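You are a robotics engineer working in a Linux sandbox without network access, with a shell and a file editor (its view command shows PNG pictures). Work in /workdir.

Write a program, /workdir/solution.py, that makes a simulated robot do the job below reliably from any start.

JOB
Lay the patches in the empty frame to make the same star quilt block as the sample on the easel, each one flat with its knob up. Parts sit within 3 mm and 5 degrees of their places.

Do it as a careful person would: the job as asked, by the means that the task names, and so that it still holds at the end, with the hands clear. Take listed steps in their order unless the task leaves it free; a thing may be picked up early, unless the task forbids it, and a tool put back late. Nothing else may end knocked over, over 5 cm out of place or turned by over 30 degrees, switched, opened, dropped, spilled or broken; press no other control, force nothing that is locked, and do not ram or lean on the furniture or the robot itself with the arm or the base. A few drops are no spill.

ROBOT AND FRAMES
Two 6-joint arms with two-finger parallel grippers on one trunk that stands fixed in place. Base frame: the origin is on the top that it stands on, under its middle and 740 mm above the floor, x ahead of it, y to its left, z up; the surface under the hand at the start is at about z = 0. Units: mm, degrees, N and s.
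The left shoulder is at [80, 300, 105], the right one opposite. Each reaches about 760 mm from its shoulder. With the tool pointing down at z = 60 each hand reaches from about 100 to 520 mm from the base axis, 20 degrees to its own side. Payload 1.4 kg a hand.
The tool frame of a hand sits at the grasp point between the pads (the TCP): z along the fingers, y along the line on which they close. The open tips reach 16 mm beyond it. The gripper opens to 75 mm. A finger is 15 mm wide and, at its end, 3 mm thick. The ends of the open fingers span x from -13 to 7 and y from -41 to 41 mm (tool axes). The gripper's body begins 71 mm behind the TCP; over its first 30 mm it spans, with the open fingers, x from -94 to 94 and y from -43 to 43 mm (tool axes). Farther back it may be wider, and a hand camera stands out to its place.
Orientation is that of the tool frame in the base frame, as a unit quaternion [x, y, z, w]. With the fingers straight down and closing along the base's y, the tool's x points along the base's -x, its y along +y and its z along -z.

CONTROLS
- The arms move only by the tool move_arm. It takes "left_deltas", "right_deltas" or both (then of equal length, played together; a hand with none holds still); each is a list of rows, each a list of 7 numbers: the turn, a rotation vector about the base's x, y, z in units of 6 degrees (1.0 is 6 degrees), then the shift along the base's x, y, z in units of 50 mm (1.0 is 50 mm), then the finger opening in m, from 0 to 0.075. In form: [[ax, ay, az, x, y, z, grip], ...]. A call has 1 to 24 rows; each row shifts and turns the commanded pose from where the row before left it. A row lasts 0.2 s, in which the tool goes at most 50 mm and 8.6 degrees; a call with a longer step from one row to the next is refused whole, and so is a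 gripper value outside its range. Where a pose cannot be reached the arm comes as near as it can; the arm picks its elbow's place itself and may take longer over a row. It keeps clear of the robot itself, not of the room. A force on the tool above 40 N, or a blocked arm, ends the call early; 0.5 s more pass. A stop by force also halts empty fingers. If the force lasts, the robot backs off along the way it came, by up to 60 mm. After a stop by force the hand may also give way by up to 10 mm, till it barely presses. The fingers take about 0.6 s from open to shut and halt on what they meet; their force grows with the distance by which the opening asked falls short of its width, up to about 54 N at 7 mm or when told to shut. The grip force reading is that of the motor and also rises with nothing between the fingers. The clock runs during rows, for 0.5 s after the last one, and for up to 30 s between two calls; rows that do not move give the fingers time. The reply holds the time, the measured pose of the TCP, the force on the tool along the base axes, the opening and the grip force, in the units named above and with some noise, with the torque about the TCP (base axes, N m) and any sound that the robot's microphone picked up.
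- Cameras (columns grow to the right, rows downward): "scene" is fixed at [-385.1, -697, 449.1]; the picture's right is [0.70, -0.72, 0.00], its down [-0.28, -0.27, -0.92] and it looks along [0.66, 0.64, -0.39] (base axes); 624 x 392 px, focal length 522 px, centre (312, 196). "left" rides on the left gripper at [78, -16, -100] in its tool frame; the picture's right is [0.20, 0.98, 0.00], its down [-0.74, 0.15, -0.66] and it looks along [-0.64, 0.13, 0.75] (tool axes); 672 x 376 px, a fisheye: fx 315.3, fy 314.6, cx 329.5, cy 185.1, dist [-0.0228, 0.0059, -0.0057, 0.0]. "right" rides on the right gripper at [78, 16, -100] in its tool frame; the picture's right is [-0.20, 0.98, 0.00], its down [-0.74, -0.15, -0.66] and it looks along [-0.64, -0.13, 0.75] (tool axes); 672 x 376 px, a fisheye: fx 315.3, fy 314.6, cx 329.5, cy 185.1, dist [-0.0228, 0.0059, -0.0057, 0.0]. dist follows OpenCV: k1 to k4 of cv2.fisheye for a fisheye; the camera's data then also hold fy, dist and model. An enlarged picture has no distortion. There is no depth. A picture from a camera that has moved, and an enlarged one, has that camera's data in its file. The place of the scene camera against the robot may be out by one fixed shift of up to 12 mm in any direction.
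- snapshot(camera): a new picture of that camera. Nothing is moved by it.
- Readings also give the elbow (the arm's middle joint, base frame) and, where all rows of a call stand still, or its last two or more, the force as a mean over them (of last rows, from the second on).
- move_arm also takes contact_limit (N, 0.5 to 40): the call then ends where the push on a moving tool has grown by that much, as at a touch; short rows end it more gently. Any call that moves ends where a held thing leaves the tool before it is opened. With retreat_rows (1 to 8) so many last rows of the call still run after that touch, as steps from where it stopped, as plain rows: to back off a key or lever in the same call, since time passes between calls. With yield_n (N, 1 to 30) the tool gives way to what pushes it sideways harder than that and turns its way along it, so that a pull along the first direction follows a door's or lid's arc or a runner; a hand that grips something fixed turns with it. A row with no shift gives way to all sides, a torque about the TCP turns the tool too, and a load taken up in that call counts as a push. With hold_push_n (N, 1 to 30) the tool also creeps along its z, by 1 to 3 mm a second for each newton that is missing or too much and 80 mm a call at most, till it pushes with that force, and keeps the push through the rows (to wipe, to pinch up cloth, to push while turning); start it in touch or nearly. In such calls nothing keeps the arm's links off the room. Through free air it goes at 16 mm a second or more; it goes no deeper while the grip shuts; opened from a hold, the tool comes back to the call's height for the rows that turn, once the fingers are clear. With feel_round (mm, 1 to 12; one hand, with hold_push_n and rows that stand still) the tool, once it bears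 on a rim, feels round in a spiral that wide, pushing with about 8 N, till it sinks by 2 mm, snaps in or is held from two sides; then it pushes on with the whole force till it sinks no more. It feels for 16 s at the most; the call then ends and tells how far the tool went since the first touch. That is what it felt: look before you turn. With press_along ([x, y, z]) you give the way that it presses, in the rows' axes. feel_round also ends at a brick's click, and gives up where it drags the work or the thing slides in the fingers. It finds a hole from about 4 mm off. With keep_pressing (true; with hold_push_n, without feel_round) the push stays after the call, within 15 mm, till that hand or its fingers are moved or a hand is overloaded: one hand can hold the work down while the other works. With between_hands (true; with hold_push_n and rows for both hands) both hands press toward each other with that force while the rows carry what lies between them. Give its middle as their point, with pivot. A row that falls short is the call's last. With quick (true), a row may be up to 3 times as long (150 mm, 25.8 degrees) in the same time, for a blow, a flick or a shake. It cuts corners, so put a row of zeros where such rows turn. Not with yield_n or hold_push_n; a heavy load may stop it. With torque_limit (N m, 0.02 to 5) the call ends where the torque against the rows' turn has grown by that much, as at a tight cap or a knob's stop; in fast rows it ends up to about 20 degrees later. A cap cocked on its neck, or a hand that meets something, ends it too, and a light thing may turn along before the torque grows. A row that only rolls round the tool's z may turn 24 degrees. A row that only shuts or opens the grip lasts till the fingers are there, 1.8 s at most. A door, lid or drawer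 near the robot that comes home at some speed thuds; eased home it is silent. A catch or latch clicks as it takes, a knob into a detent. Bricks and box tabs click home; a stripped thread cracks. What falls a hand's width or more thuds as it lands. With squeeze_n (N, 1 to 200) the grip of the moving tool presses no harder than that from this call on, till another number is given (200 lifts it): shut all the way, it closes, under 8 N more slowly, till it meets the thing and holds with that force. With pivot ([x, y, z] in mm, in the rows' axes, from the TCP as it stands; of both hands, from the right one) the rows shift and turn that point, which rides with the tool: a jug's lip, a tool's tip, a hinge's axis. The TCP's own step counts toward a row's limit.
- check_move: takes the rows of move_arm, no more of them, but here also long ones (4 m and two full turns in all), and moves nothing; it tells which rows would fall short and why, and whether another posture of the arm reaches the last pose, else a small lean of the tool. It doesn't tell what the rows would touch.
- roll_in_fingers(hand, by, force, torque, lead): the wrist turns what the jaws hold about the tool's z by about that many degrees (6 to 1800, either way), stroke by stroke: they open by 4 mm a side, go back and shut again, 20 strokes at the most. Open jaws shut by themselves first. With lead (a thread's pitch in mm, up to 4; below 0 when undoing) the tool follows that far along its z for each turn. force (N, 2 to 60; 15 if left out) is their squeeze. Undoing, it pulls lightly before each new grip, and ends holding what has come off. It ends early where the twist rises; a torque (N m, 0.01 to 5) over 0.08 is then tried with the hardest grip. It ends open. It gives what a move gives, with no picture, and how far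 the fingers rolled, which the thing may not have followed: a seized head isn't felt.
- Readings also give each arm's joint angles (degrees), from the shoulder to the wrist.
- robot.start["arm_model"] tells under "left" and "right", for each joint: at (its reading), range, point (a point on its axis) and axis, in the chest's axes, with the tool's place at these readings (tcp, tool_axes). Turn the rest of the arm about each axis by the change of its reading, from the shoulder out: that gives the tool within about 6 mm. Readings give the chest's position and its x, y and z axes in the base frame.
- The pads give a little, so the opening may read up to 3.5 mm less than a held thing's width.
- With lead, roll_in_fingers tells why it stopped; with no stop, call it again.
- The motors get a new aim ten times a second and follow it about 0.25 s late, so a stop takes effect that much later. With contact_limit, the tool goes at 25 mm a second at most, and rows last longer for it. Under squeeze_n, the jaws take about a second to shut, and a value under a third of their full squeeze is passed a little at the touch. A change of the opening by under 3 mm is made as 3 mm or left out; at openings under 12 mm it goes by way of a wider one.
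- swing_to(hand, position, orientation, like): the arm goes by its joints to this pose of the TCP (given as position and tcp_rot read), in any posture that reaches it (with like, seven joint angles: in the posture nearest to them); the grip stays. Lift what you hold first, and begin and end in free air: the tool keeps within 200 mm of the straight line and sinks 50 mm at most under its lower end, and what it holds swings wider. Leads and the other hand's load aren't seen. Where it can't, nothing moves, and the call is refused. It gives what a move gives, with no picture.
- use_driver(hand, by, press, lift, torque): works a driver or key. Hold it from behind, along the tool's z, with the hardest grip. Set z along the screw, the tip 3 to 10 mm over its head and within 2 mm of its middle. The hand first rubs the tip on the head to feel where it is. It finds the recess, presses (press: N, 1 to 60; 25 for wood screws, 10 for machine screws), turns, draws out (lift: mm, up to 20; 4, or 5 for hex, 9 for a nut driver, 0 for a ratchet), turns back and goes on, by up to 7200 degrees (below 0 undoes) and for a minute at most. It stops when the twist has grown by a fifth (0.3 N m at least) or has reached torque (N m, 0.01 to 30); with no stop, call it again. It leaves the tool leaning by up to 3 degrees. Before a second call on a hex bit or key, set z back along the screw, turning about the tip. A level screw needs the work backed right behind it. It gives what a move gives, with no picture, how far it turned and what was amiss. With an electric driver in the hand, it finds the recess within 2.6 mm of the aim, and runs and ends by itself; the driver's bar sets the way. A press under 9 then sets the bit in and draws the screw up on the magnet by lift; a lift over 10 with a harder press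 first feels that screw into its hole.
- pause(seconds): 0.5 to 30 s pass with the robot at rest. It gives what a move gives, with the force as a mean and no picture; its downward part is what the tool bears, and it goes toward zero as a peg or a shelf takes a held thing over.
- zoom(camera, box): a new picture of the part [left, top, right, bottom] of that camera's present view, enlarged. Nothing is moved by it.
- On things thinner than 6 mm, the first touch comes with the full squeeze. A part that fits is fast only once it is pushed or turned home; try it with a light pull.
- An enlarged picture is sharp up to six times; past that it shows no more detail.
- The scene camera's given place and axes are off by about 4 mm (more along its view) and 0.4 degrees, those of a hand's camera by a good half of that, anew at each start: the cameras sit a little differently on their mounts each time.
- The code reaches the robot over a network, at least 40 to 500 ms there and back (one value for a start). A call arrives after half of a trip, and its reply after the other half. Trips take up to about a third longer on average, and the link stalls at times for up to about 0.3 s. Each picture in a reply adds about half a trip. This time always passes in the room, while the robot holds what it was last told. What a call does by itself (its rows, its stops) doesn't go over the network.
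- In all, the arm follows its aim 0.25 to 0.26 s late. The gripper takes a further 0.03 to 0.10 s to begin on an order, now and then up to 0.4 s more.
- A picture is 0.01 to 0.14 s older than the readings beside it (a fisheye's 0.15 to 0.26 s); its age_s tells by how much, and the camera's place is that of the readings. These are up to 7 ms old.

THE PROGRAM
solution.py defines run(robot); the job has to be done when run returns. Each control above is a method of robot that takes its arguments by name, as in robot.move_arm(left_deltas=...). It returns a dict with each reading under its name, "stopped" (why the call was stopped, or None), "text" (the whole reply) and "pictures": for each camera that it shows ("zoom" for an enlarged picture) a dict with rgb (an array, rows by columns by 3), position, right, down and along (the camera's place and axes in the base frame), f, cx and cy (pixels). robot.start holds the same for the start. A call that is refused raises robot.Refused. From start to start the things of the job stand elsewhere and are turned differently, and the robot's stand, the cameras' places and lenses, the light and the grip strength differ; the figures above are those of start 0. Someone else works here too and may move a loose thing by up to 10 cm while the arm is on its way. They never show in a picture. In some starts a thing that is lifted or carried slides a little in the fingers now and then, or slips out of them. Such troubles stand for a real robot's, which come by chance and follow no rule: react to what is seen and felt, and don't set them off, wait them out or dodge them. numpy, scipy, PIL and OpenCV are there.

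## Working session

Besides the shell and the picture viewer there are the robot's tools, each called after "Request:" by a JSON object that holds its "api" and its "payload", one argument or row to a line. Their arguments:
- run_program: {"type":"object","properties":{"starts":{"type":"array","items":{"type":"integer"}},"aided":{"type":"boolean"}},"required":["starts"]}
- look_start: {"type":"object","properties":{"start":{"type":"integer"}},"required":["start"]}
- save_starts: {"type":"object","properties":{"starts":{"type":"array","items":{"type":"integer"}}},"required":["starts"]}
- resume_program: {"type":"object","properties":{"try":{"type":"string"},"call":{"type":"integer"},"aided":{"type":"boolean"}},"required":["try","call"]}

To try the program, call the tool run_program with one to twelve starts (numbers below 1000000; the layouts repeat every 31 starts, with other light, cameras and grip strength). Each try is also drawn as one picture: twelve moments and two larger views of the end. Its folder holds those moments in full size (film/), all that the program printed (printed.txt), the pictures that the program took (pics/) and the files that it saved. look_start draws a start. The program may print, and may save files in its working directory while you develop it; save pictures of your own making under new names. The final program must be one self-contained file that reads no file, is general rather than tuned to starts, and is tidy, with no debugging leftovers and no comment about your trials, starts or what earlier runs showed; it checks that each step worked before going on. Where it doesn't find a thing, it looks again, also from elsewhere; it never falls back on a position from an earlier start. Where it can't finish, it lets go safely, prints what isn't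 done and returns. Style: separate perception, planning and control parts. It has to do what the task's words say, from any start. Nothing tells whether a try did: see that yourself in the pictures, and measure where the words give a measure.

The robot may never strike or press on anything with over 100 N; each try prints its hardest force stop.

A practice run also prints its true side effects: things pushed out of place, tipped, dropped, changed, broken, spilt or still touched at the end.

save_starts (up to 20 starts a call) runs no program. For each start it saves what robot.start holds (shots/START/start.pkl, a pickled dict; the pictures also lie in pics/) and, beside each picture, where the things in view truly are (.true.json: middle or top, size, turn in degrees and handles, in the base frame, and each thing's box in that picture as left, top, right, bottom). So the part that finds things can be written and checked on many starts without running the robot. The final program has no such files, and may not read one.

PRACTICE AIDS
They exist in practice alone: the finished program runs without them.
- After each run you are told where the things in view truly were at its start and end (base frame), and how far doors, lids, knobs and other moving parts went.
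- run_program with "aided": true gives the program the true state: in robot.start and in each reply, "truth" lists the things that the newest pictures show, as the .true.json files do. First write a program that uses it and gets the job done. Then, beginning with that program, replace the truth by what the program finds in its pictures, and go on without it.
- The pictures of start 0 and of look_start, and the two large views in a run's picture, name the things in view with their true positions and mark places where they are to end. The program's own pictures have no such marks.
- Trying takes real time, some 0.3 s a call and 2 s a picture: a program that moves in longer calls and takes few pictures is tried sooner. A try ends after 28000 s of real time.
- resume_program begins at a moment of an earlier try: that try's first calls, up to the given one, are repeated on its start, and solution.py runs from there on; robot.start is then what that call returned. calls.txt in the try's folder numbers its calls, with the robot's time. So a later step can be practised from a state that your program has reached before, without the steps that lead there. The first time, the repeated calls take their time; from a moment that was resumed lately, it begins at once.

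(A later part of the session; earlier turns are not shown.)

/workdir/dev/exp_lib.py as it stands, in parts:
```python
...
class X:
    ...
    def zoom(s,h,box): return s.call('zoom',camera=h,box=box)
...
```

View /workdir/dev/t.jpg

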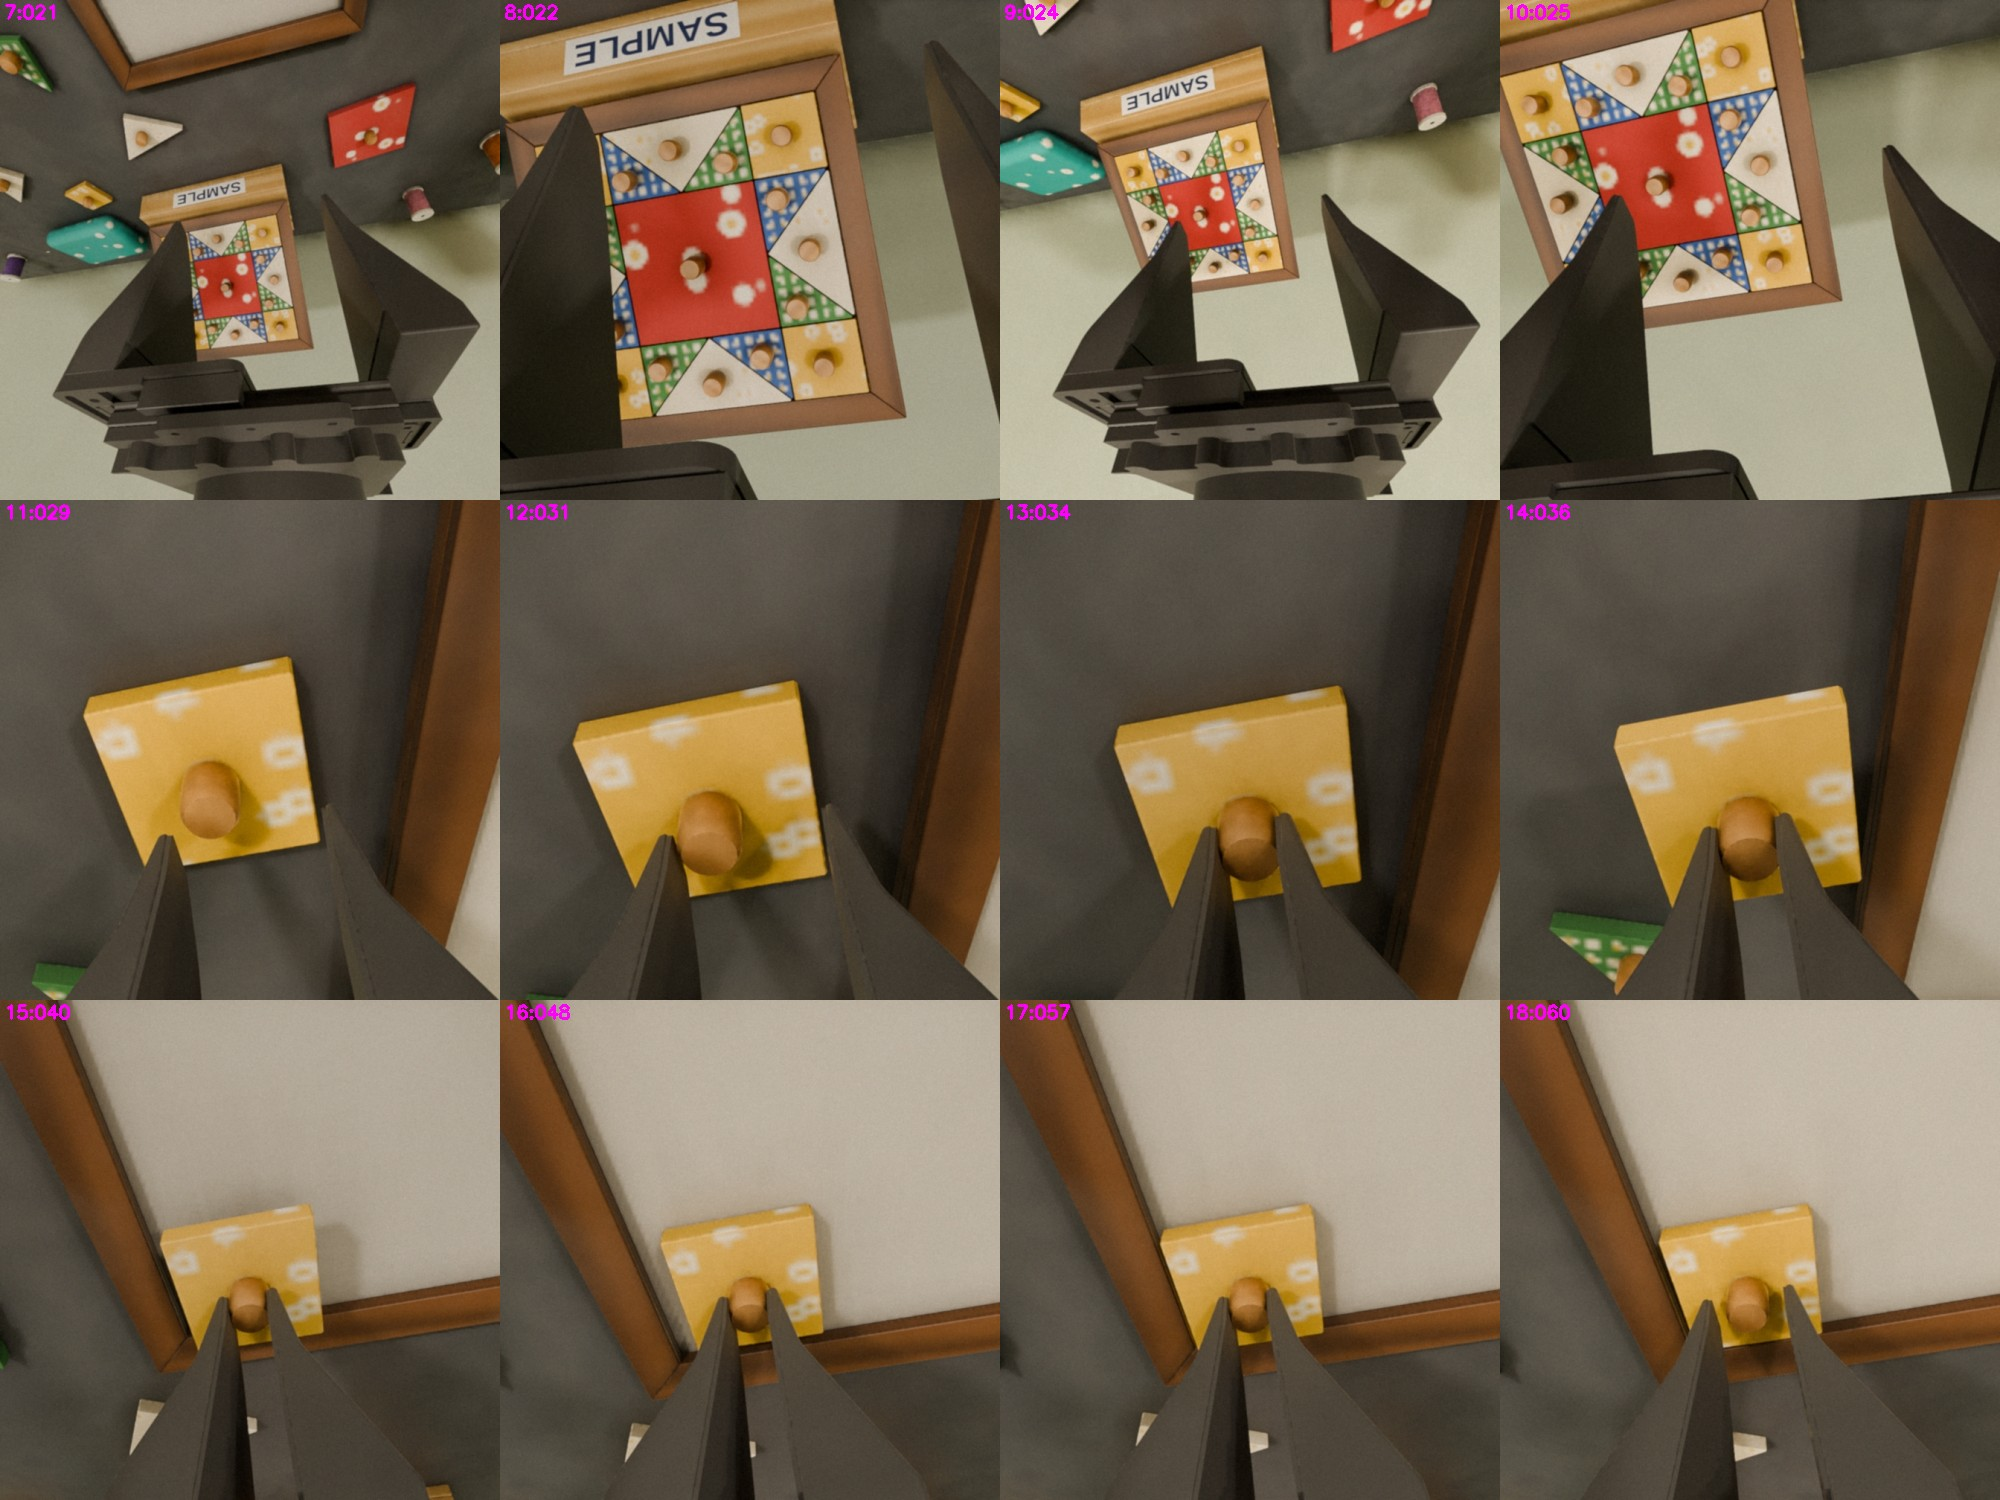

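```bash
cd /workdir && cat > dev/fing.py <<'E'
import pickle,cv2,numpy as np,glob
from scipy.spatial.transform import Rotation as Rot
np.set_printoptions(suppress=True,precision=3,linewidth=200)
log=pickle.load(open('runs/009_start14/log.pkl','rb'))
Z=[];last=None
for name,k,r,cmd in log:
    if 'right_position' in r: last=r
    if name=='zoom': Z.append((r['pictures']['zoom'],last,k))
for i,(p,l,k) in enumerate(Z):
    R=Rot.from_quat(l['right_tcp_rot']).as_matrix(); C=np.c_[p['right'],p['down'],p['along']]
    print(i,k['box'],round(p['f'],1),round(p['cx'],1),round(p['cy'],1),l['right_grip_width'],R.T@(np.array(p['position'])-l['right_position']),R.T@C[:,2],p.get('age_s'))
a=Z[9][0]['rgb'][...,::-1]
b=cv2.imread(sorted(glob.glob('runs/010_start14/pics/*zoom.png'))[20])
out=[]
for im in (a,b):
    im=(255*(im/255.)**.6).astype(np.uint8)
    im=cv2.resize(im,None,fx=1.5,fy=1.5,interpolation=cv2.INTER_CUBIC)
    for v in range(0,672,50):
        cv2.line(im,(int(v*1.5),0),(int(v*1.5),1008),(255,0,255),1);cv2.line(im,(0,int(v*1.5)),(1008,int(v*1.5)),(255,0,255),1)
        cv2.putText(im,str(v),(int(v*1.5)+2,12),0,.45,(0,255,255),1);cv2.putText(im,str(v),(2,int(v*1.5)-2),0,.45,(0,255,255),1)
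    out.append(im)
cv2.imwrite('dev/t.jpg',np.hstack(out),[1,92])
L=pickle.load(open('runs/010_start14/log.pkl','rb'))[2]; print(L[20][2]); print(L[5][2])
E
python3 dev/fing.py
```

```text
0 [150, 0, 510, 260] 439.4 334.6 448.3 74.9 [  78.083   16.542 -100.271] [-0.642 -0.135  0.755] 0.244
1 [150, 0, 510, 260] 439.4 334.6 448.3 74.9 [  78.628   16.454 -100.408] [-0.643 -0.134  0.754] 0.223
2 [150, 0, 510, 260] 439.4 334.6 448.3 74.9 [  77.865   16.115 -100.549] [-0.642 -0.132  0.755] 0.243
3 [150, 0, 510, 260] 439.4 334.6 448.3 74.9 [  78.56    16.041 -100.189] [-0.645 -0.134  0.752] 0.217
4 [150, 0, 510, 260] 439.4 334.6 448.3 74.9 [  78.107   16.508 -100.428] [-0.643 -0.132  0.755] 0.219
5 [150, 0, 510, 260] 439.4 334.6 448.3 74.9 [  78.723   16.578 -100.423] [-0.643 -0.135  0.754] 0.236
6 [150, 0, 510, 260] 439.4 334.6 448.3 74.9 [  78.27    16.201 -100.266] [-0.643 -0.134  0.754] 0.246
7 [120, 0, 540, 376] 347.7 334.6 329.3 74.9 [  78.254   16.579 -100.283] [-0.642 -0.134  0.754] 0.246
8 [220, 110, 440, 330] 845.5 334.2 221.8 74.9 [  78.261   16.679 -100.279] [-0.642 -0.134  0.754] 0.229
9 [120, 0, 540, 376] 347.7 334.6 329.3 74.9 [  78.467   16.721 -100.758] [-0.641 -0.134  0.755] 0.241
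10 [190, 50, 470, 330] 642.8 334.4 322.1 74.9 [  78.467   16.721 -100.758] [-0.641 -0.134  0.755] 0.247
11 [230, 20, 430, 220] 913.2 334.0 561.0 30.0 [  78.361   16.667 -100.035] [-0.643 -0.134  0.754] 0.219
12 [230, 20, 430, 220] 913.2 334.0 561.0 30.0 [  78.419   16.288 -100.31 ] [-0.643 -0.134  0.754] 0.231
13 [230, 20, 430, 220] 913.2 334.0 561.0 11.8 [  78.103   16.73  -100.674] [-0.642 -0.135  0.755] 0.239
14 [230, 20, 430, 220] 913.2 334.0 561.0 11.8 [  78.393   16.882 -100.149] [-0.643 -0.136  0.754] 0.217
15 [190, 0, 470, 260] 603.8 334.4 479.5 11.8 [  78.509   16.358 -100.534] [-0.643 -0.135  0.754] 0.238
16 [190, 0, 470, 260] 603.8 334.4 479.5 11.8 [  78.45    16.548 -100.395] [-0.643 -0.135  0.754] 0.22
17 [190, 0, 470, 260] 603.8 334.4 479.5 11.8 [  78.368   16.872 -100.367] [-0.642 -0.135  0.754] 0.22
18 [190, 0, 470, 260] 603.8 334.4 479.5 21.7 [  78.324   16.587 -100.11 ] [-0.643 -0.134  0.754] 0.217
19 [190, 0, 470, 260] 603.8 334.4 479.5 21.7 [  78.308   16.491 -100.213] [-0.642 -0.134  0.755] 0.216
20 [230, 20, 430, 220] 913.2 334.0 561.0 29.6 [  78.329   16.5   -100.497] [-0.643 -0.134  0.754] 0.241
21 [230, 20, 430, 220] 913.2 334.0 561.0 29.6 [  78.585   16.48  -100.224] [-0.644 -0.135  0.753] 0.229
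22 [230, 20, 430, 220] 913.2 334.0 561.0 0.0 [  78.718   16.692 -100.374] [-0.643 -0.136  0.754] 0.238
23 [230, 20, 430, 220] 913.2 334.0 561.0 0.0 [  78.359   16.481 -100.871] [-0.642 -0.133  0.755] 0.236
24 [190, 0, 470, 260] 603.8 334.4 479.5 0.0 [  78.094   16.325 -100.203] [-0.643 -0.134  0.754] 0.22
25 [190, 0, 470, 260] 603.8 334.4 479.5 0.0 [  78.269   16.519 -100.657] [-0.642 -0.135  0.755] 0.239
26 [190, 0, 470, 260] 603.8 334.4 479.5 0.0 [  78.446   16.894 -100.182] [-0.642 -0.135  0.755] 0.222
27 [190, 0, 470, 260] 603.8 334.4 479.5 22.0 [  78.479   16.484 -100.511] [-0.643 -0.135  0.754] 0.229
28 [190, 0, 470, 260] 603.8 334.4 479.5 22.0 [  78.289   16.904 -100.505] [-0.643 -0.135  0.754] 0.221
29 [120, 0, 540, 376] 347.7 334.6 329.3 22.0 [  78.548   16.584 -100.394] [-0.642 -0.133  0.755] 0.236
{'position': array([ 273.6, -245.3,  253.9]), 'right': array([0.013, 0.997, 0.071]), 'down': array([ 0.462, -0.069,  0.884]), 'along': array([ 0.887,  0.021, -0.461]), 'f': 224.5, 'cx': 334.5, 'cy': 389.8, 'age_s': 0.243}
{'position': array([147.9, 230.4, 225.6]), 'right': array([ 0.311,  0.95 , -0.005]), 'down': array([ 0.719, -0.232,  0.656]), 'along': array([ 0.622, -0.208, -0.755]), 'f': 224.5, 'cx': 334.5, 'cy': 389.8, 'age_s': 0.18}
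```

View /workdir/dev/t.jpg

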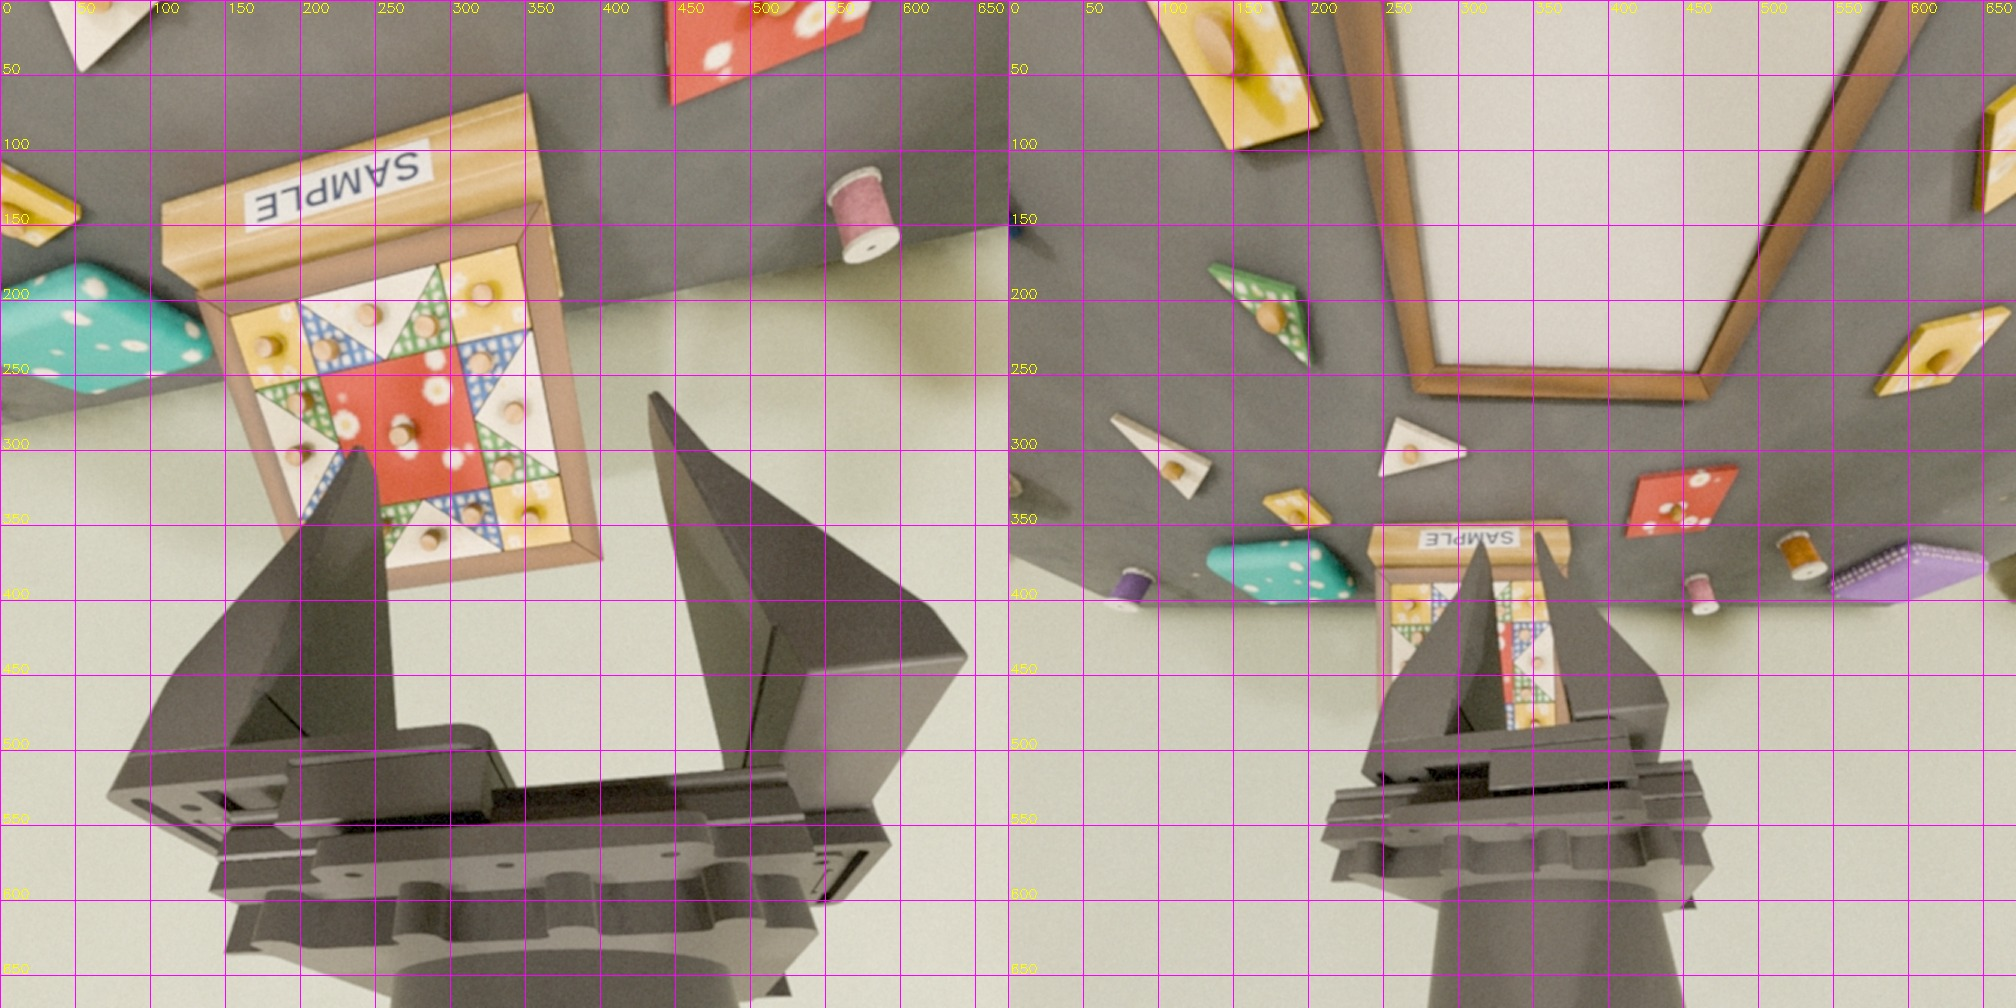

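```bash
cd /workdir && cat > dev/fing2.py <<'E'
import numpy as np
from scipy.optimize import least_squares
np.set_printoptions(suppress=True,precision=1)
C=np.array([[-0.2,0.98,0],[-0.74,-0.154,-0.656],[-0.643,-0.134,0.754]]); C[0]=np.cross(C[1],C[2]); C/=np.linalg.norm(C,axis=1)[:,None]; t=np.array([78.4,16.5,-100.3])
def pr(P,f,cx,cy):
    q=C@(P-t); return np.array([f*q[0]/q[2]+cx,f*q[1]/q[2]+cy])
for n,s,a,b in [('tipR',1,(437,261),(354,355)),('outR',1,(645,438),(440,470)),('midR',1,(620,403),(433,450)),('innR',1,(537,447),(378,474)),('tipL',-1,(238,298),(315,361)),('outL',-1,(70,531),(236,515)),('midL',-1,(110,455),(247,470)),('inL',-1,(153,495),(293,489))]:
    F=lambda x:np.r_[pr(np.array([x[0],s*(37.5+x[1]),x[2]]),347.7,334.6,329.3)-a,pr(np.array([x[0],s*(10+x[1]),x[2]]),224.5,334.5,389.8)-b]
    r=least_squares(F,[0,0,0]); print(n,r.x,r.fun)
# inner far edge of left finger, assume d=0
for a in [(247,308),(255,350),(263,485),(245,299)]:
    r=least_squares(lambda x:pr(np.array([x[0],-37.5,x[1]]),347.7,334.6,329.3)-a,[0,0]); print(a,r.x)
for a in [(432,265),(440,335),(483,512)]:
    r=least_squares(lambda x:pr(np.array([x[0],37.5,x[1]]),347.7,334.6,329.3)-a,[0,0]); print(a,r.x)
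E
python3 dev/fing2.py
```

```text
tipR [ 5.5  3.1 15.1] [ 0.1  0.5 -0.1 -0.7]
outR [  6.9  25.9 -63.1] [ 0.   0.2 -0.  -0.2]
midR [  6.4  26.4 -54.6] [ 0.1  1.2 -0.2 -2. ]
innR [  6.5   6.4 -62.3] [-0.  -0.3  0.1  0.5]
tipL [ 6.6  0.4 12.8] [-0.1 -0.5  0.1  0.7]
outL [  6.4  22.1 -71. ] [ 0.   0.6 -0.1 -0.8]
midL [ -0.3  28.7 -48.7] [ 0.3  2.7 -0.5 -4. ]
inL [  9.5   1.8 -65.9] [-0.  -0.1  0.   0.2]
(247, 308) [-0.9 15.5]
(255, 350) [-15.6   5.1]
(263, 485) [-45.9 -38.7]
(245, 299) [ 2.3 17.4]
(432, 265) [8.5 8.7]
(440, 335) [-15.2  -2.9]
(483, 512) [-36.9 -58. ]
```

```bash
cd /workdir && cat > dev/hue.py <<'E'
import pickle,cv2,numpy as np,glob,sys
out=[]
for s,i in [(14,13),(13,11),(13,13),(13,16),(4,16),(11,5),(1,5),(20,16)]:
    im=cv2.imread(sorted(glob.glob(f'runs/010_start{s}/pics/*zoom.png'))[i])[:460]
    out.append(cv2.putText(im.copy(),f'{s}/{i}',(4,20),0,.7,(255,0,255),2))
cv2.imwrite('dev/t.jpg',np.vstack([np.hstack(out[:3]),np.hstack(out[3:6]),np.hstack(out[6:]+[out[0]*0])]),[1,92])
E
python3 dev/hue.py
```

```text
(no output)
```

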